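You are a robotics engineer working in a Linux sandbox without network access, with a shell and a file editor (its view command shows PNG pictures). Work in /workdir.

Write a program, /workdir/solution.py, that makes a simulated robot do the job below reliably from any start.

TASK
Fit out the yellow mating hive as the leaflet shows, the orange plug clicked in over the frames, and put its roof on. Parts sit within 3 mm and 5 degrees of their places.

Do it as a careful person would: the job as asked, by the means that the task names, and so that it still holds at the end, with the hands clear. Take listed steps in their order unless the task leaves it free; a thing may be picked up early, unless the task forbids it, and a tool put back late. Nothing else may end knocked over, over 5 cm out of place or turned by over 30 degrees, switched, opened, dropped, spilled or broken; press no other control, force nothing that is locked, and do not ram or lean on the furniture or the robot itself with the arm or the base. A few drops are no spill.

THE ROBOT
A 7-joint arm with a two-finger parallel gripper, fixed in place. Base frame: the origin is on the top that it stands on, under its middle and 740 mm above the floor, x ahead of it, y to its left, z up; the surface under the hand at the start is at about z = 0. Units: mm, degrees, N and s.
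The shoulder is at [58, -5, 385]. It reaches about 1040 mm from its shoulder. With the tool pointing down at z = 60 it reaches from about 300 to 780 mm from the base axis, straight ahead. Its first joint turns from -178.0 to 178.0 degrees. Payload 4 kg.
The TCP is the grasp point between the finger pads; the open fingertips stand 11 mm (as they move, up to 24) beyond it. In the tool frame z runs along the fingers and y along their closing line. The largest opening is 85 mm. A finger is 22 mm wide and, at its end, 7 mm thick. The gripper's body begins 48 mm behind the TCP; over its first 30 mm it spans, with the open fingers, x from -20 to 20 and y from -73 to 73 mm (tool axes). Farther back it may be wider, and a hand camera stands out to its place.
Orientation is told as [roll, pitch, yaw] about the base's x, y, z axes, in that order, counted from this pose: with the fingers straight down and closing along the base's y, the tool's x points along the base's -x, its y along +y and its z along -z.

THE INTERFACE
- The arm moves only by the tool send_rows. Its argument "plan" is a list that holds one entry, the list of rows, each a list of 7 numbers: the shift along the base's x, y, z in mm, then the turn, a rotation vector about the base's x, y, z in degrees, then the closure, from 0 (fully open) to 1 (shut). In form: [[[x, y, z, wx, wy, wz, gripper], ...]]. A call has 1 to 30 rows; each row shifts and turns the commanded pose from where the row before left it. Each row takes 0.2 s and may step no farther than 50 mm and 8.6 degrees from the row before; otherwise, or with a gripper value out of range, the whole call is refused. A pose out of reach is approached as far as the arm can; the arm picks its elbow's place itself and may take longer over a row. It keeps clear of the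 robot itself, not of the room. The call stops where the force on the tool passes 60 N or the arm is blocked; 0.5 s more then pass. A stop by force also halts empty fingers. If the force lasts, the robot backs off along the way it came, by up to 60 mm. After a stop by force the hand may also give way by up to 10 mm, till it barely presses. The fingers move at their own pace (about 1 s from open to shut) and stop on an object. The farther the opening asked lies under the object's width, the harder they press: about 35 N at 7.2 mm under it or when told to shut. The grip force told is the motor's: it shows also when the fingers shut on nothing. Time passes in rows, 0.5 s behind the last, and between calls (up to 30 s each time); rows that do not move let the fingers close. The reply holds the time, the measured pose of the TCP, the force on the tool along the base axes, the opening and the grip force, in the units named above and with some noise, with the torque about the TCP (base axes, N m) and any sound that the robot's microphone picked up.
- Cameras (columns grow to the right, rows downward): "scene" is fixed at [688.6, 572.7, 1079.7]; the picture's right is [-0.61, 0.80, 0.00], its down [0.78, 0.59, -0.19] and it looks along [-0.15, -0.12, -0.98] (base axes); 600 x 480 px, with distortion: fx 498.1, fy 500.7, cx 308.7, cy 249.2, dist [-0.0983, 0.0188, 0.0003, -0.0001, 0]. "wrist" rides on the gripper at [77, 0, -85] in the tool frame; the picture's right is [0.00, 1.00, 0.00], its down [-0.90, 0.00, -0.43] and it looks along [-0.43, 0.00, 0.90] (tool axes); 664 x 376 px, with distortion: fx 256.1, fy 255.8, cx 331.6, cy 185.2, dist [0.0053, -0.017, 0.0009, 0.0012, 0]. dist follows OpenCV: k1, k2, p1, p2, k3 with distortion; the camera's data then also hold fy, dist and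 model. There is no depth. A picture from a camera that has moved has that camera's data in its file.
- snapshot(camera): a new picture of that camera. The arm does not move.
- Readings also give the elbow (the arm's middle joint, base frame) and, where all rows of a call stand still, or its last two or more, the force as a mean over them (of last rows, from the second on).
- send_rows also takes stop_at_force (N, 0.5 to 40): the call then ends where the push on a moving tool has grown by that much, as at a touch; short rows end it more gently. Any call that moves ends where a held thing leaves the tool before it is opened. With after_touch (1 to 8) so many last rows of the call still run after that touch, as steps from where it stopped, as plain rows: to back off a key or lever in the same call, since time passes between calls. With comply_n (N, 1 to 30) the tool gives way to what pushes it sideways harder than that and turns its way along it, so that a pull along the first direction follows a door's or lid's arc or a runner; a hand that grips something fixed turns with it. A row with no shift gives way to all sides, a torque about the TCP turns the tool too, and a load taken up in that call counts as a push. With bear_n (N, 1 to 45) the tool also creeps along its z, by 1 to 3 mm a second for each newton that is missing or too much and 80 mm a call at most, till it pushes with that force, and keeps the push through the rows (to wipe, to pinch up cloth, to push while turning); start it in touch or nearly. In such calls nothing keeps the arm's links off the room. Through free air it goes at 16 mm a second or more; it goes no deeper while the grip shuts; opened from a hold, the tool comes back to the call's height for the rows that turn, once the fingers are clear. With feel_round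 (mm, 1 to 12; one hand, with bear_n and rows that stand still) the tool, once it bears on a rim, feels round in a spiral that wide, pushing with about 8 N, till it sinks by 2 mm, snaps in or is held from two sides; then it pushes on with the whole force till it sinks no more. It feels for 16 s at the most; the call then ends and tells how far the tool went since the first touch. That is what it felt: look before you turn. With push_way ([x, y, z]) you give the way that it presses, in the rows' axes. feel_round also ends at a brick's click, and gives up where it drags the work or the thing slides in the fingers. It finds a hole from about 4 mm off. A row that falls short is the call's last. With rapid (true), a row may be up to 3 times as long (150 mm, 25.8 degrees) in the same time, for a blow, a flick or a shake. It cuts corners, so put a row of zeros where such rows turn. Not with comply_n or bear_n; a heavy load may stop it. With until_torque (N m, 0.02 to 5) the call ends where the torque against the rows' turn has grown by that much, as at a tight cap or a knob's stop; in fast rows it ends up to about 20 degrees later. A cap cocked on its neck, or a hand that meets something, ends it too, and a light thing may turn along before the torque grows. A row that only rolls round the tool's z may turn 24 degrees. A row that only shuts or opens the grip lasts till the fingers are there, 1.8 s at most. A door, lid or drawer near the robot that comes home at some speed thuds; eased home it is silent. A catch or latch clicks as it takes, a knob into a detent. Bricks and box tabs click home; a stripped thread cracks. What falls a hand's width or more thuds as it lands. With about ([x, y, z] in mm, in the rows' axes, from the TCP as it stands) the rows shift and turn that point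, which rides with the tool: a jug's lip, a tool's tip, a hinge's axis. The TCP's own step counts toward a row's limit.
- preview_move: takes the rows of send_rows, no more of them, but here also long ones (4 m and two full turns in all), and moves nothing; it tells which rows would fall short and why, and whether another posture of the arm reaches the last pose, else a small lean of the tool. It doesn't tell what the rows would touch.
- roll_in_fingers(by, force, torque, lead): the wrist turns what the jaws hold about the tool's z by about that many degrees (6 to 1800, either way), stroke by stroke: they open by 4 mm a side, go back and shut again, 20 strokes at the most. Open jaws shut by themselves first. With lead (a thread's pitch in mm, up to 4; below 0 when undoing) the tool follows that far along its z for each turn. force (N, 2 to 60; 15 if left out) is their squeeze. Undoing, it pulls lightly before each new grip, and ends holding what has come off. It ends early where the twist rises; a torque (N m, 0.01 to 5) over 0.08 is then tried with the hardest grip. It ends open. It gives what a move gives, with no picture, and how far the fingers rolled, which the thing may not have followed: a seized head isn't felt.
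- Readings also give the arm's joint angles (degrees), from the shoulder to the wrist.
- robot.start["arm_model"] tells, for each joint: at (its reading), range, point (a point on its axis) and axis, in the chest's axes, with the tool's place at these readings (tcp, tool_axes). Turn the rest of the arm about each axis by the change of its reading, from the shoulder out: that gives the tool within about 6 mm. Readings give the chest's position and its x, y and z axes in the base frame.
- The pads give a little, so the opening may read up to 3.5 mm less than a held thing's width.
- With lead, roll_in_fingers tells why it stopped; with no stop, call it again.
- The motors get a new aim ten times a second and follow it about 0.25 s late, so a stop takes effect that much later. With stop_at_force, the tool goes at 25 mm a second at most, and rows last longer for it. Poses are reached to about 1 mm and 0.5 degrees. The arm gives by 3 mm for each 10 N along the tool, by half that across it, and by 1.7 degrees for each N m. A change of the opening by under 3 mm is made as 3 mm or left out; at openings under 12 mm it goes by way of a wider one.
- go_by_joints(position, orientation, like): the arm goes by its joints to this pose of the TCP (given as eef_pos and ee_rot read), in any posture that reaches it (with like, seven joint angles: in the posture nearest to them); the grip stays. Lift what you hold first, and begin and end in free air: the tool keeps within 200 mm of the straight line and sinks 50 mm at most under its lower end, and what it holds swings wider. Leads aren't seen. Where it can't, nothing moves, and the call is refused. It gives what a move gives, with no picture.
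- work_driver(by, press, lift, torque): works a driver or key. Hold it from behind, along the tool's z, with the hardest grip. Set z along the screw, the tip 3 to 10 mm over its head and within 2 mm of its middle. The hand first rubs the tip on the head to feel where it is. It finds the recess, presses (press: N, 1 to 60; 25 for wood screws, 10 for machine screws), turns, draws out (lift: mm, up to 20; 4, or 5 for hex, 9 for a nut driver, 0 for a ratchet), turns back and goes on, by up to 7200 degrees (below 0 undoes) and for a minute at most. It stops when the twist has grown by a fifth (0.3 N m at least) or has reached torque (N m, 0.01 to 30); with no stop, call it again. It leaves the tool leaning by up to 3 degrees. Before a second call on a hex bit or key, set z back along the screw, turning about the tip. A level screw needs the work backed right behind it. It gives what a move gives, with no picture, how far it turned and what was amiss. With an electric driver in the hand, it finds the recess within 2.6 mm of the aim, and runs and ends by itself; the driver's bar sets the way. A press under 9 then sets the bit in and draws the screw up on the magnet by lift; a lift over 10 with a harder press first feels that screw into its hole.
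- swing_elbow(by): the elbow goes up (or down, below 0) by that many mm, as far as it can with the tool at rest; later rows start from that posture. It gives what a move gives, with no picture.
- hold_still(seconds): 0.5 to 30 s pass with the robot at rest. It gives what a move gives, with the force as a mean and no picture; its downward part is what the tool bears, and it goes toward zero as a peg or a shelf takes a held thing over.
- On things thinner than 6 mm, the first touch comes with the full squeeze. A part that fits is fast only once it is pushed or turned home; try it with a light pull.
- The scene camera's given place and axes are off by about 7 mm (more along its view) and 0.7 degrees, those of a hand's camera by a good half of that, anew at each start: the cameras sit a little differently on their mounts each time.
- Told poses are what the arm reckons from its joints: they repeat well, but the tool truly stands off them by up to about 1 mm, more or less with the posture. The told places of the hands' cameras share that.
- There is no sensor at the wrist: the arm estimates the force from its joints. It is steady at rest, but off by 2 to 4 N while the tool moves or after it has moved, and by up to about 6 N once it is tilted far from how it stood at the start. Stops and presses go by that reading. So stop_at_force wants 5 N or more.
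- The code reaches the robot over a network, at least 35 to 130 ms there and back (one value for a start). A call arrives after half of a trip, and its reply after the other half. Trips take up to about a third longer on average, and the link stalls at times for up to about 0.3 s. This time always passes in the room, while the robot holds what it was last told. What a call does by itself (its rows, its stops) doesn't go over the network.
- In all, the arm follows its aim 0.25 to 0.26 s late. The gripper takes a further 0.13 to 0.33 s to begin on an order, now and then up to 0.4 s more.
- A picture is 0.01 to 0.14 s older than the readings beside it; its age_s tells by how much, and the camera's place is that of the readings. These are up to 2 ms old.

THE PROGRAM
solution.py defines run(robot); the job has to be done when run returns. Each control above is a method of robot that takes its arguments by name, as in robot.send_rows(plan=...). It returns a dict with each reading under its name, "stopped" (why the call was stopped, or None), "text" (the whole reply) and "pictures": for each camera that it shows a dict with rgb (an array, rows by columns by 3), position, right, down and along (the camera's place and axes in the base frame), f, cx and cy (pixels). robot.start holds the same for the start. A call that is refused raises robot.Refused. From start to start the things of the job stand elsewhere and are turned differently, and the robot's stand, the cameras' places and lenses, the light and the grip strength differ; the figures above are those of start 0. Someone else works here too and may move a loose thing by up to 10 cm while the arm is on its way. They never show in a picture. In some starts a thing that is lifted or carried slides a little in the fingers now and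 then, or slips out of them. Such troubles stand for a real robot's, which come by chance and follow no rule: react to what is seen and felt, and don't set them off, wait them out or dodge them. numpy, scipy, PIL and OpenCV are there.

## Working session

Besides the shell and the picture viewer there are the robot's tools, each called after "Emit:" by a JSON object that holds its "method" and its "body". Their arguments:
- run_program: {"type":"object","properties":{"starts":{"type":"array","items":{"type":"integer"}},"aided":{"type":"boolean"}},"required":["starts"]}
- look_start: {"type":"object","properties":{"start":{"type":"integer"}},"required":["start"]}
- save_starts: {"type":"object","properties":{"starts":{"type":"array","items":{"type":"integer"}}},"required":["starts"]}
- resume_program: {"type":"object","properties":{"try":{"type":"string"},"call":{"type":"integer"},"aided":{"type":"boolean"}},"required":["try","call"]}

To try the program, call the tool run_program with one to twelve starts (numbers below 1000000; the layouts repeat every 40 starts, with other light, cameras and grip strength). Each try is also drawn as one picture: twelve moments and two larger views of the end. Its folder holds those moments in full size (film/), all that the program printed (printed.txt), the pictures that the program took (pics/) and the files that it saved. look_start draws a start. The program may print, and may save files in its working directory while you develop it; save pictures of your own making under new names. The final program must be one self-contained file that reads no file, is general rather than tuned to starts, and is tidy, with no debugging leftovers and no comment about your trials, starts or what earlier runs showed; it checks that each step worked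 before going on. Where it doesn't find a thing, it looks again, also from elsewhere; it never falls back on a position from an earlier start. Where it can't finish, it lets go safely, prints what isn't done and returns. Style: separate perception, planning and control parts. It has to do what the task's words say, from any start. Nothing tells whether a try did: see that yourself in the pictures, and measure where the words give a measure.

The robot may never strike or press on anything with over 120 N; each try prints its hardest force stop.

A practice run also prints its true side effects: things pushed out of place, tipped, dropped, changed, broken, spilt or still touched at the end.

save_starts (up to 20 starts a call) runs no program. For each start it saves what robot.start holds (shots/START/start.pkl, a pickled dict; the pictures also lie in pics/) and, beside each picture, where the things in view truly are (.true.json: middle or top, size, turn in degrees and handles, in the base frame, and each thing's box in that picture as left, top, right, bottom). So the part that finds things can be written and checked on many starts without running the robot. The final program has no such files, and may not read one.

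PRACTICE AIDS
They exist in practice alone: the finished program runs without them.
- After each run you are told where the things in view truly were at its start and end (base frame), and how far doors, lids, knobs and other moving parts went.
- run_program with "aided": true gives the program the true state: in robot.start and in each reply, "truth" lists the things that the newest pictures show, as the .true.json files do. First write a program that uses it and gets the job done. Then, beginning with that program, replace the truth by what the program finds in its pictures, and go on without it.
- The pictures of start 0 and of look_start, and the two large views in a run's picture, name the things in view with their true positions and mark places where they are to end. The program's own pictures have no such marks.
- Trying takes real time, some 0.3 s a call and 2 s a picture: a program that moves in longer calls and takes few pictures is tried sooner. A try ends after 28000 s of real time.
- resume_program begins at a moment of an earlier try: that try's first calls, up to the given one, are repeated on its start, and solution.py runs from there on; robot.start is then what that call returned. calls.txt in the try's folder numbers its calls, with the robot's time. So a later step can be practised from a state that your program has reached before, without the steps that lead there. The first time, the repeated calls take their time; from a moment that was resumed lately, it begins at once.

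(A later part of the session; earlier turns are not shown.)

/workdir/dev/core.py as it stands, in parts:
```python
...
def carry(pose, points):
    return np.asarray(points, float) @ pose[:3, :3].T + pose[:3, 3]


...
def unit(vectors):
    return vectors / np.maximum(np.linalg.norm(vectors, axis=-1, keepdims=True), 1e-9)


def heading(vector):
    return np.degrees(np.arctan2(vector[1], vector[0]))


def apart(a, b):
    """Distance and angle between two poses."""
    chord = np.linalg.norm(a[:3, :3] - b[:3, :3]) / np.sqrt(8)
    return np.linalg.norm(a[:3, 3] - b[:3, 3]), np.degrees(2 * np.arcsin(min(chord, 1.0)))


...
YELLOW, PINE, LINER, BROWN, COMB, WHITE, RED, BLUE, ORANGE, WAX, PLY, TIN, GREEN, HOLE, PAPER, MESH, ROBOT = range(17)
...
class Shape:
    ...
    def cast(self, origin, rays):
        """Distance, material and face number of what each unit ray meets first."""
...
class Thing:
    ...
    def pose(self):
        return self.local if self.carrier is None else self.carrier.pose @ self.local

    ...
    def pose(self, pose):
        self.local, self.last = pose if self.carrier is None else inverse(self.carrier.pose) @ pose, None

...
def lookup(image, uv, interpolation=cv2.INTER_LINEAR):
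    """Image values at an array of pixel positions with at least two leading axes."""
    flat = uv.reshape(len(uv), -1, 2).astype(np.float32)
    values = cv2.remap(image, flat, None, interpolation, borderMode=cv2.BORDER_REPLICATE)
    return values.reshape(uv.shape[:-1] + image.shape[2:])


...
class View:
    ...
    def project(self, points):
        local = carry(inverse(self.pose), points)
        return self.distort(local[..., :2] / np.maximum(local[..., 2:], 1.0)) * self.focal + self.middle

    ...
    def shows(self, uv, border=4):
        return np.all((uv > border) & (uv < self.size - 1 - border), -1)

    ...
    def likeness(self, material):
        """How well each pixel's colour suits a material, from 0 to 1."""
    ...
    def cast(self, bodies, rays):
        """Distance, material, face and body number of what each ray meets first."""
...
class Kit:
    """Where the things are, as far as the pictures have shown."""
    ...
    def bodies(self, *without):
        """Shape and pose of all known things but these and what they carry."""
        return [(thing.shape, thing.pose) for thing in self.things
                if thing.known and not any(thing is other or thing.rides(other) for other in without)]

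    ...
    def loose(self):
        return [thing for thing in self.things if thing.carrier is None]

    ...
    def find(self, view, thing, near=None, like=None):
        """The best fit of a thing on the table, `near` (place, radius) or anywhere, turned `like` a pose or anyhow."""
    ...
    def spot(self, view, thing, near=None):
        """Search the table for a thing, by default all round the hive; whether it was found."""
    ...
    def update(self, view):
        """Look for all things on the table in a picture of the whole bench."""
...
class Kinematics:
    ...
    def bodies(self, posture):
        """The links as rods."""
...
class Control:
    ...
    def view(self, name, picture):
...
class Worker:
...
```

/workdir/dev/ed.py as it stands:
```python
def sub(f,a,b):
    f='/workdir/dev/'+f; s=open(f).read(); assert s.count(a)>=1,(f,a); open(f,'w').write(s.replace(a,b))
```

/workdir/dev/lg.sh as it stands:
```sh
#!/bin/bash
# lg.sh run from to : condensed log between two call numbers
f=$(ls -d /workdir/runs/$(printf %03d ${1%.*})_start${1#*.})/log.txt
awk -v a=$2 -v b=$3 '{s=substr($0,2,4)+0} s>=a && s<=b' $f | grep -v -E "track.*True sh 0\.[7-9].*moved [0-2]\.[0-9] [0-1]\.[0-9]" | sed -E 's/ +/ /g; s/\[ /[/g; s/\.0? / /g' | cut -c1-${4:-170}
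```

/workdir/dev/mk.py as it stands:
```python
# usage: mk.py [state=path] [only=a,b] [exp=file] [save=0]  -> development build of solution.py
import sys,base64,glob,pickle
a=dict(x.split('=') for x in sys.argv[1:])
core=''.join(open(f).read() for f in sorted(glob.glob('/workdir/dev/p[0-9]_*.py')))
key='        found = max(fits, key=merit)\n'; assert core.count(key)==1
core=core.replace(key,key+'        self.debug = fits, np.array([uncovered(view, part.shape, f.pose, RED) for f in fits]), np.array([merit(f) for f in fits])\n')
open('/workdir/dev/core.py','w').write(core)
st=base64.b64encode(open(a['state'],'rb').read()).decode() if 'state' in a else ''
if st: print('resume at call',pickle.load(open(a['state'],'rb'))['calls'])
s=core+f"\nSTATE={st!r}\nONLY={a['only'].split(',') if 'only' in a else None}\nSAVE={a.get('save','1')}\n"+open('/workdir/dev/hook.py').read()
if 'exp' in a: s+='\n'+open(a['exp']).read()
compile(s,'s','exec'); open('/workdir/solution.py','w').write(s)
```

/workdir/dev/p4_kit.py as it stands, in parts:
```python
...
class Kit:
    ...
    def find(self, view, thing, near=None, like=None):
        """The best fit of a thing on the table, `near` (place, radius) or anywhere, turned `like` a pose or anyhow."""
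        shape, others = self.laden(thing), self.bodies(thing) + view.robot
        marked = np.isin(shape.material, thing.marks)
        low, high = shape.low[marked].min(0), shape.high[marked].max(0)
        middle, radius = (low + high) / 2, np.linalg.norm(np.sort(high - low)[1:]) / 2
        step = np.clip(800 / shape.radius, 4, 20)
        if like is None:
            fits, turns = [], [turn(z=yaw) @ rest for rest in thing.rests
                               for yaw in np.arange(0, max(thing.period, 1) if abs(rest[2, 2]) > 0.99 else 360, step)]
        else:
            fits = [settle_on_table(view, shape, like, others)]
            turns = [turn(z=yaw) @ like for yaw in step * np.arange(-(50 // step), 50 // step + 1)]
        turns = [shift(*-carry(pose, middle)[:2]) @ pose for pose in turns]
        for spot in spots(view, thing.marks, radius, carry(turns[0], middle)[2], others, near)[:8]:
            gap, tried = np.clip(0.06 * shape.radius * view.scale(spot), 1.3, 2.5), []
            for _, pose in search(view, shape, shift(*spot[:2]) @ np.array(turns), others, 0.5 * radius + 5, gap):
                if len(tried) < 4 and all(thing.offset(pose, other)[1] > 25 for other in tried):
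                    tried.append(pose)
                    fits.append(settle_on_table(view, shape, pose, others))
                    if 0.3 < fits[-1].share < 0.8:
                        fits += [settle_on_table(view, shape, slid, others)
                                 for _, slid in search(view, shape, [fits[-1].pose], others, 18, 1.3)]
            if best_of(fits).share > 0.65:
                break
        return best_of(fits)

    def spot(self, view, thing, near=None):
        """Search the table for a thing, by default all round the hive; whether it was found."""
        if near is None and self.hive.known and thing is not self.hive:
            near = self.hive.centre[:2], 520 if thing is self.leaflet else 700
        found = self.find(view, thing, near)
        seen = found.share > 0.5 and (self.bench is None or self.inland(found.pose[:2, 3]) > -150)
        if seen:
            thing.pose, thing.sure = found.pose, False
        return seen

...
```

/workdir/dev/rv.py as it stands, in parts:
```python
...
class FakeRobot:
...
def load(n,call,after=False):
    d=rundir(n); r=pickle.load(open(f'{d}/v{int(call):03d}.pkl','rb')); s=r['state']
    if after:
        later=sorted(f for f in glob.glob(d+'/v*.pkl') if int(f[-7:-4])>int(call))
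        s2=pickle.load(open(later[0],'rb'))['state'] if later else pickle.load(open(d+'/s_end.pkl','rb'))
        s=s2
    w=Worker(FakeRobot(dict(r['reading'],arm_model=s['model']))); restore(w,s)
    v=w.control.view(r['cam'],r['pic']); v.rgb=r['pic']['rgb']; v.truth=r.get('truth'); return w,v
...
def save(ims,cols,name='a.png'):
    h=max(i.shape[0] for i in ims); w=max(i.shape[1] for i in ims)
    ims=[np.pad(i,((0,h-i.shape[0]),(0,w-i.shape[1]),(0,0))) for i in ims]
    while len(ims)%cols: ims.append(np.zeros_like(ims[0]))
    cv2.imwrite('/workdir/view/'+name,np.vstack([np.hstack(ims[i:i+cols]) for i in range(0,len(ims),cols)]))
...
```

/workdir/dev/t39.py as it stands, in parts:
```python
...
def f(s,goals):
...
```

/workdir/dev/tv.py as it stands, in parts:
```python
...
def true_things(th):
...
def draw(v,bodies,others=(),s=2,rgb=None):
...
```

```bash
cd /workdir/dev; export OMP_NUM_THREADS=1; cat > w2.py <<'E'
from rv import *
import sys
part=int(sys.argv[1])
for s in sorted(int(x) for x in os.listdir('/workdir/shots'))[part::2]:
    st=pickle.load(open(f'/workdir/shots/{s}/start.pkl','rb')); th=json.load(open(f'/workdir/shots/{s}/pics/000_scene.true.json'))
    th=th if isinstance(th,list) else th.get('things',th)
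    w=Worker(FakeRobot(st)); k=w.kit; v=w.control.view('scene',st['pictures']['scene'])
    flips=[]; f=Kit.orient_rack
    def g(view): p=k.rack.pose; f(k,view); flips.append(apart(p,k.rack.pose)[1]>90)
    k.orient_rack=g
    k.update(v); msg=[]
    for t in k.loose():
        c=[x for x in th if x['name'].split()[-1] in (t.name+' holder'*(t is k.rack)).split() and ('rest' in t.name)==('rest' in x['name'])]
        if t is k.rack and not c:
            e=[x for x in th if 'excluder' in x['name']]
            if e and t.known:
                d=np.linalg.norm((k.excluder.centre-e[0]['centre'])[:2])
                if d>32: msg.append(f'excl off {d:.0f}')
        if not t.known: msg.append(t.name+(' MISSED' if c else ' unseen')); continue
        if c:
            d=np.linalg.norm((t.centre-c[0]['centre'])[:2])
            if d>32: msg.append(f'{t.name} off {d:.0f}')
    if msg or any(flips): print(s,'FLIPPED' if any(flips) else '',msg,flush=True)
E
(timeout 560 python w2.py 0 > /tmp/a0.txt 2>&1 &  timeout 560 python w2.py 1 > /tmp/a1.txt 2>&1; wait); sort -n /tmp/a0.txt /tmp/a1.txt
```

```text
4  ['plug rest MISSED']
8  ['leaflet off 39']
9  ['hive off 33', 'excl off 37', 'leaflet off 43', 'gate off 49', 'plug off 40', 'plug rest off 40']
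11  ['leaflet off 32']
13  ['leaflet off 33']
20  ['leaflet off 33']
22  ['plug rest MISSED']
24  ['leaflet off 45']
28  ['gate unseen', 'plug MISSED']
29  ['leaflet off 33']
30  ['feeder off 35', 'crown board off 39', 'roof off 32', 'gate off 33', 'plug off 37', 'plug rest off 33']
31  ['feeder off 38', 'leaflet off 60', 'plug off 36', 'plug rest off 35']
34  ['plug MISSED', 'plug rest MISSED']
38  ['gate off 34', 'plug rest MISSED']
99 FLIPPED ['plug MISSED']
201  ['leaflet off 37']
207  ['roof MISSED']
208  ['plug rest off 923']
212  ['leaflet off 42']
216  ['leaflet off 590']
217  ['leaflet off 45']
218  ['crown board off 35', 'roof MISSED']
219  ['plug MISSED']
232  ['plug rest MISSED']
234  ['plug rest MISSED']
237  ['leaflet off 35', 'plug rest off 734']
239  ['plug rest MISSED']
```

```bash
cd /workdir/dev; export OMP_NUM_THREADS=1; cat > w3.py <<'E'
from rv import *
import sys
ims=[]
for s in sys.argv[1:]:
    st=pickle.load(open(f'/workdir/shots/{s}/start.pkl','rb'))
    w=Worker(FakeRobot(st)); k=w.kit; v=w.control.view('scene',st['pictures']['scene']); v.rgb=st['pictures']['scene']['rgb']
    f=Kit.find
    def g(view,t,*a):
        r=f(k,view,t,*a)
        if t in (k.leaflet,k.roof,k.rest): print(s,t.name,round(r.share,2),r.count,None if r.pose is None else carry(r.pose,t.shape.centre))
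        return r
    k.find=g
    k.update(v)
    ims.append(draw(v,k.bodies(),s=1))
save(ims,3)
E
python w3.py 216 207 218 208 237 28
```

```text
216 roof 0.97 264 [790.28 523.28  31.  ]
216 leaflet 0.56 120 [746.42 659.14 131.94]
216 plug rest 0.89 62 [185.38 298.47  12.03]
207 roof 0.32 180 [388.67 453.26  31.  ]
207 leaflet 0.96 185 [ 323.69 -200.5   131.94]
207 plug rest 0.85 44 [310.25  41.05  12.02]
218 roof 0.36 218 [682.23 -25.19  31.  ]
218 leaflet 0.96 187 [513.38  93.58 131.94]
218 plug rest 0.84 42 [253.59 285.01  12.02]
208 roof 0.95 228 [827.02 483.51  31.  ]
208 leaflet 0.94 127 [449.42  57.4  131.94]
208 plug rest 0.58 45 [1117.62  631.74   12.02]
237 roof 0.95 254 [808.81 483.01  31.  ]
237 leaflet 0.95 131 [409.17 108.38 131.94]
237 plug rest 0.59 46 [851.94 683.9   12.03]
28 roof 0.94 265 [ 840.78 -159.37   31.  ]
28 leaflet 0.97 214 [ 360.39 -282.17  131.94]
28 plug rest 0.89 51 [231.44 104.06  12.03]
```

View /workdir/view/a.png

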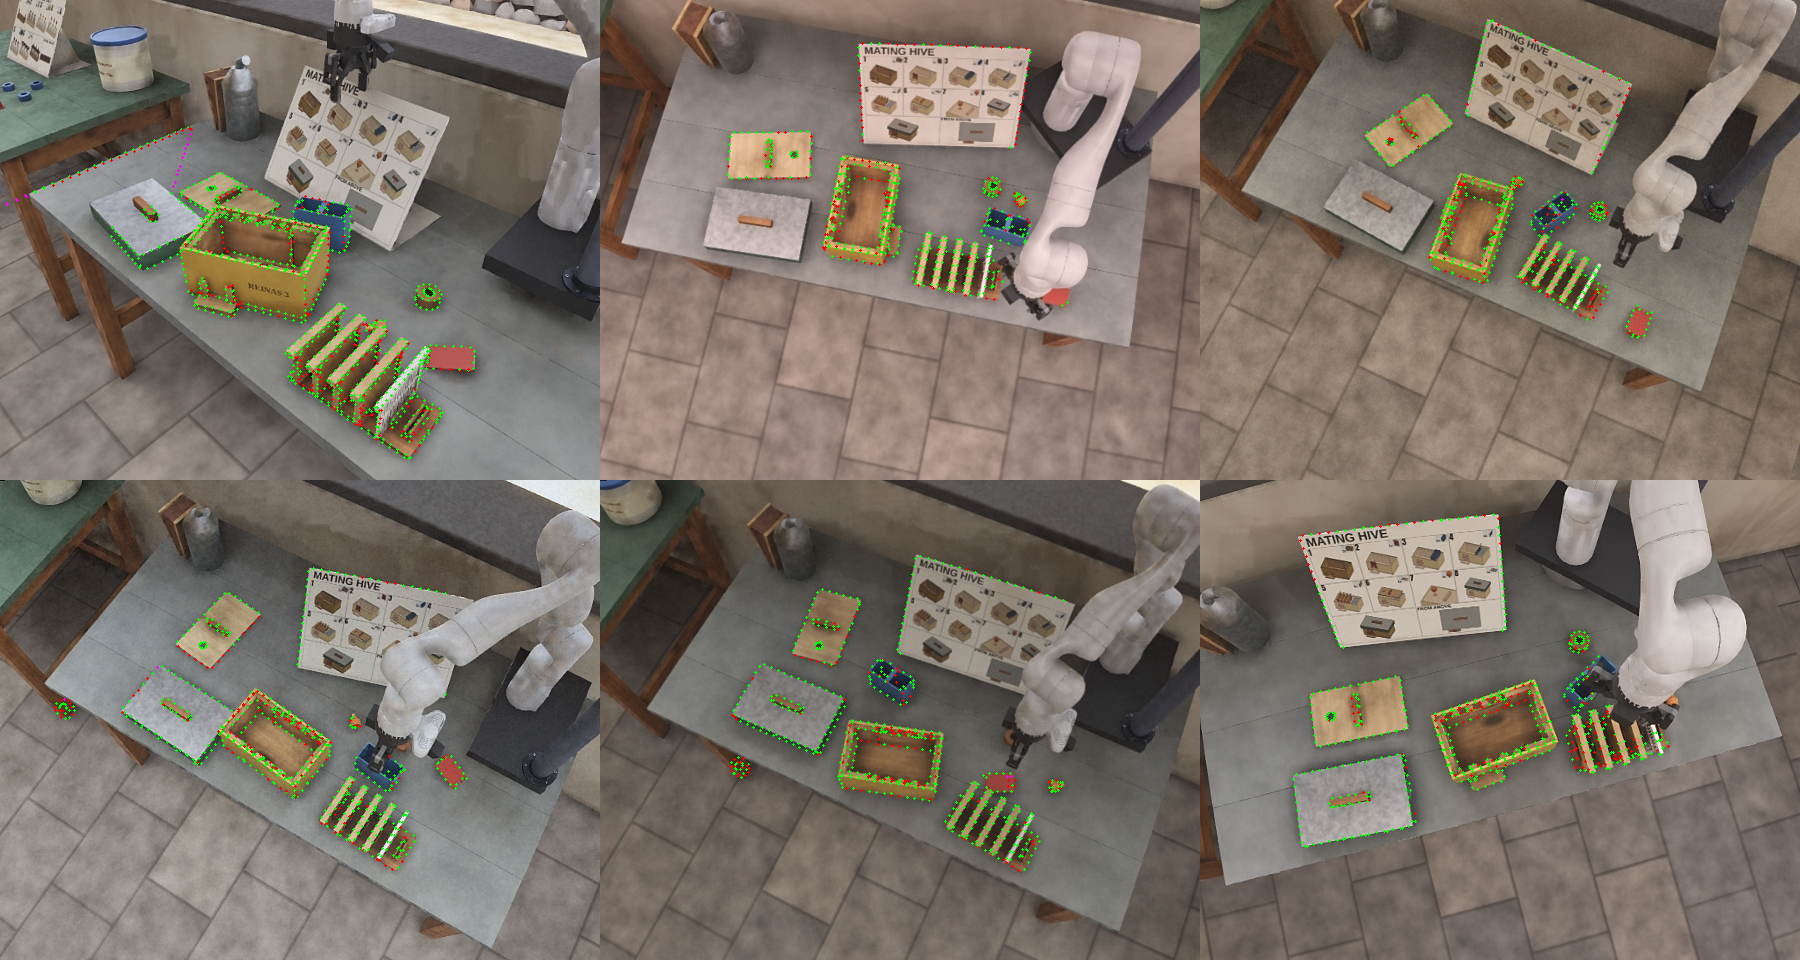

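```bash
cd /workdir/dev; export OMP_NUM_THREADS=1; cat > w4.py <<'E'
from rv import *
import core,sys
ims=[]
for s,name in (('216','leaflet'),('207','roof'),('218','roof')):
    st=pickle.load(open(f'/workdir/shots/{s}/start.pkl','rb')); th=json.load(open(f'/workdir/shots/{s}/pics/000_scene.true.json'))
    th=th if isinstance(th,list) else th['things']
    w=Worker(FakeRobot(st)); k=w.kit; v=w.control.view('scene',st['pictures']['scene']); v.rgb=st['pictures']['scene']['rgb']
    k.update(v); t=getattr(k,name); t.local=None
    print(s,[x['centre'] for x in th if name in x['name']], 'grey',v.camera.grey)
    f=core.spots
    def g(*a):
        r=f(*a); print(r[:12,:2].round().tolist(),len(r)); return r
    core.spots=g; k.spot(v,t); core.spots=f
    ims+= [np.dstack([(v.likeness(t.marks[0])*255).astype(np.uint8)]*3)]
    if name=='roof':
        P=[p for n,_,p in true_things(th) if n=='roof'][0]; u=v.project(carry(P,(0,0,62))).astype(int)
        print([x[u[1]-4:u[1]+8:2,u[0]].round(2) for x in v.hsv])
save(ims,3)
E
python w4.py
```

```text
216 [[523.0, 113.0, 133.0]] grey [0.49 0.48 0.46]
[[831.0, 621.0], [287.0, 781.0], [47.0, 373.0]] 3
207 [[890.0, -213.0, 31.0]] grey [0.6  0.52 0.49]
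[[960.0, -682.0], [1249.0, -375.0], [1164.0, -490.0], [1110.0, -548.0], [1049.0, -609.0], [1041.0, -144.0], [414.0, 467.0], [784.0, -728.0], [899.0, -209.0], [288.0, 125.0]] 10
[array([213.03, 217.38,  14.74,  25.81,  26.85,  27.07], dtype=float32), array([0.08, 0.07, 0.08, 0.36, 0.44, 0.42], dtype=float32), array([1.12, 1.11, 1.05, 1.09, 1.16, 1.14], dtype=float32)]
218 [[798.0, 536.0, 31.0]] grey [0.52 0.48 0.43]
[[1.0, 685.0], [893.0, 677.0], [1150.0, 681.0], [1235.0, 646.0], [1227.0, 489.0], [1227.0, 343.0], [828.0, 519.0], [489.0, 316.0], [266.0, 285.0]] 9
[array([ 25.67,  24.78,  21.48, 219.15, 207.12, 209.39], dtype=float32), array([0.44, 0.44, 0.08, 0.05, 0.05, 0.06], dtype=float32), array([1.16, 0.81, 0.98, 1.17, 1.18, 1.22], dtype=float32)]
```

```bash
cd /workdir/dev; export OMP_NUM_THREADS=1; cat > w5.py <<'E'
from rv import *
import core,sys
ims=[]
for s,name in (('216','leaflet'),('218','roof')):
    st=pickle.load(open(f'/workdir/shots/{s}/start.pkl','rb')); th=json.load(open(f'/workdir/shots/{s}/pics/000_scene.true.json'))
    th=th if isinstance(th,list) else th['things']
    w=Worker(FakeRobot(st)); k=w.kit; v=w.control.view('scene',st['pictures']['scene']); v.rgb=st['pictures']['scene']['rgb']
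    k.update(v); t=getattr(k,name); t.local=None
    P=[p for n,_,p in true_things(th) if n==name][0]
    f=core.settle_on_table
    def g(*a):
        r=f(*a); print('  ',carry(a[2],t.shape.centre).round(),round(heading(a[2][:2,0])),'->',carry(r.pose,t.shape.centre).round(),round(heading(r.pose[:2,0])),round(r.share,2),r.count); return r
    core.settle_on_table=g; r=k.find(v,t,(carry(P,t.shape.centre)[:2],100),); print(s,r.share,'true',carry(P,t.shape.centre),heading(P[:2,0])); core.settle_on_table=f
    print(k.find(v,t,(carry(P,t.shape.centre)[:2],100),P).share)
    ims+= [np.dstack([(v.likeness(m)*255).astype(np.uint8) for m in ((PAPER,)*3 if name=='leaflet' else (TIN,GREEN,BROWN))])]
    if name=='leaflet':
        u=v.project(carry(P,[(x,0,z) for x in (-150,0,150) for z in (30,290)])).astype(int)
        print([x[u[:,1],u[:,0]].round(2) for x in v.hsv])
save(ims,3)
E
python w5.py
```

```text
   [532. 139. 132.] 176 -> [531. 137. 132.] 177 0.93 183
   [420.  41. 132.] 108 -> [412.  38. 132.] 107 0.16 219
   [640.  32. 132.] -4 -> [641.  33. 132.] -5 0.31 221
   [655.  22. 132.] -5 -> [644.  33. 132.] -5 0.29 213
   [540.  90. 132.] 48 -> [546.  97. 132.] 44 0.3 216
   [544. 103. 132.] 44 -> [546.  99. 132.] 43 0.31 193
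216 0.9308791947624986 true [524.53 134.92 130.38] 176.0
0.9336835752704484
[array([215.36,  28.87, 215.38,  23.43, 209.03, 203.11], dtype=float32), array([0.01, 0.07, 0.41, 0.03, 0.03, 0.01], dtype=float32), array([1.51, 0.54, 1.26, 1.14, 1.52, 1.39], dtype=float32)]
   [824. 517.  31.] 173 -> [824. 519.  31.] 174 0.93 255
   [815. 526.  31.] 147 -> [819. 521.  31.] 149 0.22 206
   [838. 531.  31.] 20 -> [836. 529.  31.] 15 0.2 240
   [833. 535.  31.] 122 -> [838. 541.  31.] 120 0.14 252
218 0.93063391760015 true [798. 536.  31.] 175.0
0.930796087929406
```

```bash
cd /workdir/dev; export OMP_NUM_THREADS=1; cat > w6.py <<'E'
from rv import *
import core,sys
s='216'
st=pickle.load(open(f'/workdir/shots/{s}/start.pkl','rb'))
w=Worker(FakeRobot(st)); k=w.kit; view=w.control.view('scene',st['pictures']['scene'])
k.update(view); t=k.leaflet; t.local=None
def spots(view, marks, radius, height, others, near):
    centre, span = near
    cell = np.clip(radius / 12, 3, 8)
    steps = np.arange(-span - radius, span + radius, cell)
    x, y = np.meshgrid(centre[0] + steps, centre[1] + steps)
    points = np.stack([x, y, 0 * x + height], -1)
    uv, rays = view.project(points), points - view.pose[:3, 3]
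    cover = np.max([lookup(view.likeness(mark), uv) for mark in marks], 0)
    cover *= view.shows(uv, 0) & (unit(rays) @ view.pose[:3, 2] > 0.45)
    marked = cover > 0.1
    cover[marked] *= np.isinf(view.cast(others, unit(rays[marked]))[0])
    co, wide = (cv2.GaussianBlur(cover, (0, 0), size * radius / cell) for size in (0.45, 1.0))
    patch = co - 0.9 * wide
    print(radius,height,centre)
    for p in (patch,co):
        peak=(p == cv2.dilate(p, np.ones((7, 7))))&(p>0.02); print([(points[i,j,:2].round().tolist(),round(float(p[i,j]),2)) for i,j in zip(*np.nonzero(peak))])
    save([np.dstack([np.clip(a*255,0,255).astype(np.uint8)]*3) for a in (cover,co*2,patch*4+0.3)]+[cv2.resize(np.dstack([(view.likeness(PAPER)*255).astype(np.uint8)]*3),None,fx=.5,fy=.5)],4)
    return []
core.spots=spots; k.spot(view,t)
E
python w6.py
```

```text
257.2007970438661 136.21100324386924 [456.29 493.89]
[([1231.0, -131.0], 0.17), ([567.0, -43.0], 0.22), ([47.0, 373.0], 0.05), ([831.0, 621.0], 0.17), ([287.0, 781.0], 0.08)]
[([1231.0, -187.0], 0.46), ([591.0, -59.0], 0.52), ([831.0, 589.0], 0.31), ([1231.0, 589.0], 0.06), ([319.0, 757.0], 0.17)]
```

```bash
cd /workdir/dev; export OMP_NUM_THREADS=1; python - <<'E'
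from ed import sub
sub('p4_kit.py','others, near)[:8]:','others, near)[:14]:')
E
python mk.py; cat > w2.py <<'E'
from rv import *
import sys
part=int(sys.argv[1]); out=[]
for s in sorted(int(x) for x in os.listdir('/workdir/shots'))[part::2]:
    st=pickle.load(open(f'/workdir/shots/{s}/start.pkl','rb')); th=json.load(open(f'/workdir/shots/{s}/pics/000_scene.true.json'))
    th=th if isinstance(th,list) else th.get('things',th)
    w=Worker(FakeRobot(st)); k=w.kit; v=w.control.view('scene',st['pictures']['scene'])
    def g(view,t,*a):
        r=Kit.find(k,view,t,*a)
        c=[x for x in th if x['name'].split()[-1] in (t.name+' holder'*(t is k.rack)).split() and ('rest' in t.name)==('rest' in x['name'])]
        d=np.linalg.norm((carry(r.pose,t.shape.centre)-c[0]['centre'])[:2]) if c and r.pose is not None else -1
        out.append((s,t.name,round(float(r.share),2),r.count,round(d),None if r.pose is None else carry(r.pose,t.shape.centre).round().tolist()))
        return r
    k.find=g; k.update(v)
pickle.dump(out,open(f'/tmp/w2_{part}.pkl','wb'))
E
(timeout 570 python w2.py 0 > /tmp/a0.txt 2>&1 &  timeout 570 python w2.py 1 > /tmp/a1.txt 2>&1; wait); cat /tmp/a0.txt /tmp/a1.txt; python - <<'E'
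import pickle,numpy as np
o=sum((pickle.load(open(f'/tmp/w2_{i}.pkl','rb')) for i in (0,1)),[])
for n in dict.fromkeys(x[1] for x in o):
    t=sorted((x[2],x[0]) for x in o if x[1]==n and 0<=x[4]<70); f=sorted(((x[2],x[0]) for x in o if x[1]==n and x[4]>=70),reverse=True); u=sorted((x[2],x[0]) for x in o if x[1]==n and x[4]<0)
    print(n,'true',len(t),t[:5],'| false',f[:5],'| untold',u[:6])
E
```

```text
hive true 80 [(0.75, 31), (0.77, 215), (0.77, 225), (0.78, 5), (0.78, 9)] | false [] | untold []
feeder true 80 [(0.72, 10), (0.72, 25), (0.72, 34), (0.72, 235), (0.74, 28)] | false [] | untold []
crown board true 80 [(0.84, 230), (0.86, 25), (0.86, 228), (0.87, 20), (0.88, 224)] | false [] | untold []
rack true 49 [(0.64, 17), (0.64, 27), (0.64, 35), (0.64, 238), (0.66, 34)] | false [(0.83, 99)] | untold [(0.65, 223), (0.67, 25), (0.69, 202), (0.72, 15), (0.73, 2), (0.74, 0)]
roof true 80 [(0.77, 39), (0.8, 9), (0.8, 35), (0.81, 17), (0.83, 12)] | false [] | untold []
leaflet true 48 [(0.7, 9), (0.77, 212), (0.81, 31), (0.81, 217), (0.82, 8)] | false [(0.56, 216)] | untold [(0.65, 221), (0.75, 215), (0.79, 12), (0.83, 227), (0.84, 225), (0.86, 228)]
gate true 79 [(0.6, 207), (0.7, 219), (0.72, 238), (0.75, 201), (0.76, 13)] | false [] | untold [(0.0, 28)]
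plug true 77 [(0.48, 219), (0.54, 31), (0.57, 206), (0.58, 3), (0.58, 203)] | false [(0.34, 99), (0.33, 28)] | untold [(0.0, 34)]
plug rest true 54 [(0.79, 19), (0.8, 36), (0.81, 201), (0.81, 219), (0.81, 228)] | false [(0.59, 237), (0.58, 208), (0.29, 232), (0.24, 22), (0.22, 38)] | untold [(0.79, 10), (0.83, 7), (0.83, 13), (0.83, 16), (0.83, 212), (0.84, 17)]
```

```bash
cd /workdir/dev; export OMP_NUM_THREADS=1; python - <<'E'
from ed import sub
sub('p4_kit.py','''        seen = found.share > 0.5 and (self.bench''','''        enough = 0.62 if thing in (self.leaflet, self.rest) else 0.5  # the others get a closer look before use
        seen = found.share > enough and (self.bench''')
E
python mk.py only=survey
```

```text
(no output)
```

Emit:
{"method": "run_program", "body": {"starts": [216,208,28,234], "aided": true}}

```text
start 216: the program ran to its end; ended at 78 s after 35 calls; force stops 0; side effects: none; picture: runs/040_start216/film.png
truly, at the start (base frame, mm): yellow mating hive middle [451.0, 491.0, 57.0], turned -156.0 degrees; little comb frame middle [236.0, 555.0, 51.0], turned -177.0 degrees; little comb frame middle [196.0, 553.0, 51.0], turned -177.0 degrees; little comb frame middle [156.0, 551.0, 51.0], turned -177.0 degrees; little comb frame middle [116.0, 549.0, 51.0], turned -177.0 degrees; white queen excluder middle [78.0, 547.0, 55.0], turned -177.0 degrees; red entrance gate middle [70.0, 397.0, 3.0], turned -65.0 degrees; blue bee feeder middle [455.0, 290.0, 45.0], turned -67.0 degrees; plywood crown board middle [733.0, 320.0, 12.0], turned 180.0 degrees; tin hive roof middle [785.0, 518.0, 31.0], turned 174.0 degrees; orange cell plug middle [206.0, 431.0, 14.0], turned -145.0 degrees; hive leaflet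 middle [523.0, 113.0, 133.0], turned 176.0 degrees
truly, at the end (base frame, mm): yellow mating hive middle [451.0, 491.0, 57.0], turned -156.0 degrees; little comb frame middle [236.0, 555.0, 51.0], turned -177.0 degrees; little comb frame middle [196.0, 553.0, 51.0], turned -177.0 degrees; little comb frame middle [156.0, 551.0, 51.0], turned -177.0 degrees; little comb frame middle [116.0, 549.0, 51.0], turned -177.0 degrees; white queen excluder middle [78.0, 547.0, 55.0], turned -177.0 degrees; red entrance gate middle [70.0, 397.0, 3.0], turned -65.0 degrees; blue bee feeder middle [455.0, 290.0, 45.0], turned -67.0 degrees; plywood crown board middle [733.0, 320.0, 12.0], turned 180.0 degrees; tin hive roof middle [785.0, 518.0, 31.0], turned 174.0 degrees; orange cell plug middle [206.0, 431.0, 14.0], turned -145.0 degrees; hive leaflet middle [523.0, 113.0, 133.0], turned 176.0 degrees
[ 13   38s]  > hunt leaflet
[ 35   78s] END cpu 37 shots 12

start 208: the program ran to its end; ended at 33 s after 16 calls; force stops 0; side effects: none; picture: runs/040_start208/film.png
truly, at the start (base frame, mm): yellow mating hive middle [558.0, 419.0, 57.0], turned -7.0 degrees; little comb frame middle [345.0, 491.0, 51.0], turned 177.0 degrees; little comb frame middle [305.0, 493.0, 51.0], turned 177.0 degrees; little comb frame middle [265.0, 496.0, 51.0], turned 177.0 degrees; little comb frame middle [225.0, 498.0, 51.0], turned 177.0 degrees; white queen excluder middle [187.0, 500.0, 55.0], turned 177.0 degrees; red entrance gate middle [132.0, 252.0, 3.0], turned 70.0 degrees; blue bee feeder middle [299.0, 351.0, 45.0], turned 82.0 degrees; plywood crown board middle [907.0, 199.0, 12.0], turned -97.0 degrees; tin hive roof middle [843.0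, 484.0, 31.0], turned 177.0 degrees; orange cell plug middle [421.0, 254.0, 14.0], turned 127.0 degrees; slotted frame holder middle [249.0, 497.0, 15.0], turned 177.0 degrees; wooden plug rest middle [280.0, 245.0, 12.0], turned 180.0 degrees
truly, at the end (base frame, mm): yellow mating hive middle [558.0, 419.0, 57.0], turned -7.0 degrees; little comb frame middle [345.0, 491.0, 51.0], turned 177.0 degrees; little comb frame middle [305.0, 493.0, 51.0], turned 177.0 degrees; little comb frame middle [265.0, 496.0, 51.0], turned 177.0 degrees; little comb frame middle [225.0, 498.0, 51.0], turned 177.0 degrees; white queen excluder middle [187.0, 500.0, 55.0], turned 177.0 degrees; red entrance gate middle [132.0, 252.0, 3.0], turned 70.0 degrees; blue bee feeder middle [299.0, 351.0, 45.0], turned 82.0 degrees; plywood crown board middle [907.0, 199.0, 12.0], turned -97.0 degrees; tin hive roof middle [843.0, 484.0, 31.0], turned 177.0 degrees; orange cell plug middle [421.0, 254.0, 14.0], turned 127.0 degrees; wooden plug rest middle [280.0, 245.0, 12.0], turned 180.0 degrees; hive leaflet middle [468.0, 36.0, 133.0], turned -163.0 degrees; slotted frame holder middle [249.0, 497.0, 15.0], turned 177.0 degrees
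[ 16   33s] END cpu 15 shots 5

start 28: the program ran to its end; ended at 30 s after 16 calls; force stops 0; side effects: none; picture: runs/040_start28/film.png
truly, at the start (base frame, mm): yellow mating hive middle [547.0, 68.0, 57.0], turned 140.0 degrees; little comb frame middle [463.0, 244.0, 51.0], turned 135.0 degrees; little comb frame middle [435.0, 272.0, 51.0], turned 135.0 degrees; little comb frame middle [407.0, 300.0, 51.0], turned 135.0 degrees; little comb frame middle [378.0, 329.0, 51.0], turned 135.0 degrees; white queen excluder middle [351.0, 355.0, 55.0], turned 135.0 degrees; blue bee feeder middle [320.0, 190.0, 45.0], turned 74.0 degrees; plywood crown board middle [652.0, -265.0, 12.0], turned 131.0 degrees; tin hive roof middle [835.0, -151.0, 31.0], turned 131.0 degrees; orange cell plug middle [242.0, 382.0, 14.0], turned 33.0 degrees; slotted frame holder middle [395.0, 312.0, 15.0], turned 135.0 degrees; wooden plug rest middle [230.0, 117.0, 12.0], turned 135.0 degrees
truly, at the end (base frame, mm): yellow mating hive middle [547.0, 68.0, 57.0], turned 140.0 degrees; little comb frame middle [463.0, 244.0, 51.0], turned 135.0 degrees; little comb frame middle [435.0, 272.0, 51.0], turned 135.0 degrees; little comb frame middle [407.0, 300.0, 51.0], turned 135.0 degrees; little comb frame middle [378.0, 329.0, 51.0], turned 135.0 degrees; white queen excluder middle [351.0, 355.0, 55.0], turned 135.0 degrees; red entrance gate middle [140.0, 316.0, 3.0], turned 111.0 degrees; blue bee feeder middle [320.0, 190.0, 45.0], turned 74.0 degrees; plywood crown board middle [652.0, -265.0, 12.0], turned 131.0 degrees; tin hive roof middle [835.0, -151.0, 31.0], turned 131.0 degrees; orange cell plug middle [242.0, 382.0, 14.0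], turned 33.0 degrees; slotted frame holder middle [395.0, 312.0, 15.0], turned 135.0 degrees; wooden plug rest middle [230.0, 117.0, 12.0], turned 135.0 degrees; hive leaflet middle [337.0, -283.0, 133.0], turned 126.0 degrees
[ 16   30s] END cpu 14 shots 5

start 234: the program ran to its end; ended at 27 s after 14 calls; force stops 0; side effects: none; picture: runs/040_start234/film.png
truly, at the start (base frame, mm): yellow mating hive middle [489.0, 358.0, 57.0], turned -180.0 degrees; little comb frame middle [261.0, 501.0, 51.0], turned -177.0 degrees; little comb frame middle [221.0, 499.0, 51.0], turned -177.0 degrees; little comb frame middle [181.0, 497.0, 51.0], turned -177.0 degrees; little comb frame middle [141.0, 495.0, 51.0], turned -177.0 degrees; white queen excluder middle [103.0, 493.0, 55.0], turned -177.0 degrees; red entrance gate middle [388.0, 509.0, 3.0], turned -153.0 degrees; blue bee feeder middle [286.0, 349.0, 45.0], turned -156.0 degrees; plywood crown board middle [831.0, 253.0, 12.0], turned -85.0 degrees; tin hive roof middle [767.0, 484.0, 31.0], turned -179.0 degrees; orange cell plug middle [157.0, 246.0, 14.0], turned -142.0 degrees; wooden plug rest middle [230.0, 245.0, 12.0], turned 180.0 degrees; slotted frame holder middle [165.0, 496.0, 15.0], turned -177.0 degrees; hive leaflet middle [512.0, 61.0, 133.0], turned 172.0 degrees
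truly, at the end (base frame, mm): yellow mating hive middle [489.0, 358.0, 57.0], turned -180.0 degrees; little comb frame middle [261.0, 501.0, 51.0], turned -177.0 degrees; little comb frame middle [221.0, 499.0, 51.0], turned -177.0 degrees; little comb frame middle [181.0, 497.0, 51.0], turned -177.0 degrees; little comb frame middle [141.0, 495.0, 51.0], turned -177.0 degrees; white queen excluder middle [103.0, 493.0, 55.0], turned -177.0 degrees; red entrance gate middle [388.0, 509.0, 3.0], turned -153.0 degrees; blue bee feeder middle [286.0, 349.0, 45.0], turned -156.0 degrees; plywood crown board middle [831.0, 253.0, 12.0], turned -85.0 degrees; tin hive roof middle [767.0, 484.0, 31.0], turned -179.0 degrees; orange cell plug middle [157.0, 246.0, 14.0], turned -142.0 degrees; hive leaflet middle [512.0, 61.0, 133.0], turned 172.0 degrees; wooden plug rest middle [230.0, 245.0, 12.0], turned 180.0 degrees; slotted frame holder middle [165.0, 496.0, 15.0], turned -177.0 degrees
[ 14   27s] END cpu 14 shots 5
```

```bash
cd /workdir/dev; for s in 216 208 28 234; do echo == $s; ./lg.sh 38.$s 0 80 120 | grep -v -E "\[2 .*find (hive|feeder|crown|rack|roof|gate)" ; done
```

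```text
== 216
== 208
== 28
== 234ls: cannot access '/workdir/runs/038_start216': No such file or directory
awk: fatal: cannot open file `/log.txt' for reading: No such file or directory
ls: cannot access '/workdir/runs/038_start208': No such file or directory
awk: fatal: cannot open file `/log.txt' for reading: No such file or directory
ls: cannot access '/workdir/runs/038_start28': No such file or directory
awk: fatal: cannot open file `/log.txt' for reading: No such file or directory
ls: cannot access '/workdir/runs/038_start234': No such file or directory
awk: fatal: cannot open file `/log.txt' for reading: No such file or directory
```

```bash
cd /workdir/dev; for s in 216 208; do echo == $s; ./lg.sh 40.$s 0 80 120 | grep -v -E "\[2 .*find (hive|feeder|crown|rack|roof|gate)" ; done; python rv.py 40.216 0.8 3 - 0 $(ls ../runs/040_start216/v*.pkl | sed -E 's/.*v([0-9]+).pkl/\1a/' | tail -9)
```

```text
== 216
[0 0s] == survey cpu 1
[2 1s] find leaflet S sh 0.50 n 141 [746.1 633.6 131.9] (3.0s)
[2 1s] find plug S sh 0.59 n 28 [212.3 432.7 13.8] (2.8s)
[2 1s] find plug rest S sh 0.89 n 62 [185.5 298.5 12 ] 
[5 23s] sight_hive 0.95 
[8 28s] sight_hive 0.93 
[11 33s] sight_hive 0.95 
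[11 33s] calibrate True[3.53, 2.89, 2.14, 0.13, 0.18, 0.22] [-1.95, 1.29, -0.41, 0.08, 0.11, -0.3] 
[11 33s] find leaflet S sh 0.56 n 122 [740.4 653.7 131.9] (2.7s)
[13 38s] find leaflet S sh 0.56 n 120 [740.4 653.6 131.9] (2.6s)
[13 38s] > hunt leaflet
[15 42s] find leaflet S sh 0.55 n 121 [740.5 654.4 131.9] (2.9s)
[18 49s] find leaflet W sh 0.35 n 193 [390 293.3 132 ] 
[21 54s] find leaflet W sh 0.48 n 296 [286.7 31.8 132 ] (1.7s)
[25 61s] find leaflet W sh 0.10 n 283 [88.2 702.7 131.9] 
[28 66s] find leaflet W sh 0.08 n 56 [324 680.6 131.9] 
[31 71s] find leaflet W sh 0.87 n 65 [526.7 120.5 131.9] 
[31 71s] > inspect leaflet
[34 75s] find leaflet W sh 0.88 n 217 [524.5 135.1 131.9] 
[35 78s] END cpu 37 shots 12
== 208
[0 0s] == survey cpu 1
[2 1s] find leaflet S sh 0.94 n 126 [449.4 57.4 131.9] 
[2 1s] find plug S sh 0.69 n 14 [398.6 250.6 11.5] 
[2 1s] find plug rest S sh 0.58 n 47 [855.9 631.5 12 ] 
[5 15s] sight_hive 0.96 
[9 21s] sight_hive 0.97 
[13 28s] sight_hive 0.94 
[13 28s] calibrate True[-4.14, -0.53, -5.28, 0.17, -0.26, 0.37] [0.43, -5.82, 6.74, -0.18, 0.09, 0.02] 
[13 28s] find plug rest S sh 0.54 n 48 [872.1 632 12 ] 
[15 30s] find plug rest S sh 0.87 n 45 [279.1 246.7 12 ] 
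[16 33s] END cpu 15 shots 5
```

```bash
cd /workdir/dev; python mk.py; df -h /workdir | tail -1; du -sh ../runs
```

```text
/dev/vda        252G   11G   71G  13% /
8.5G	../runs
```

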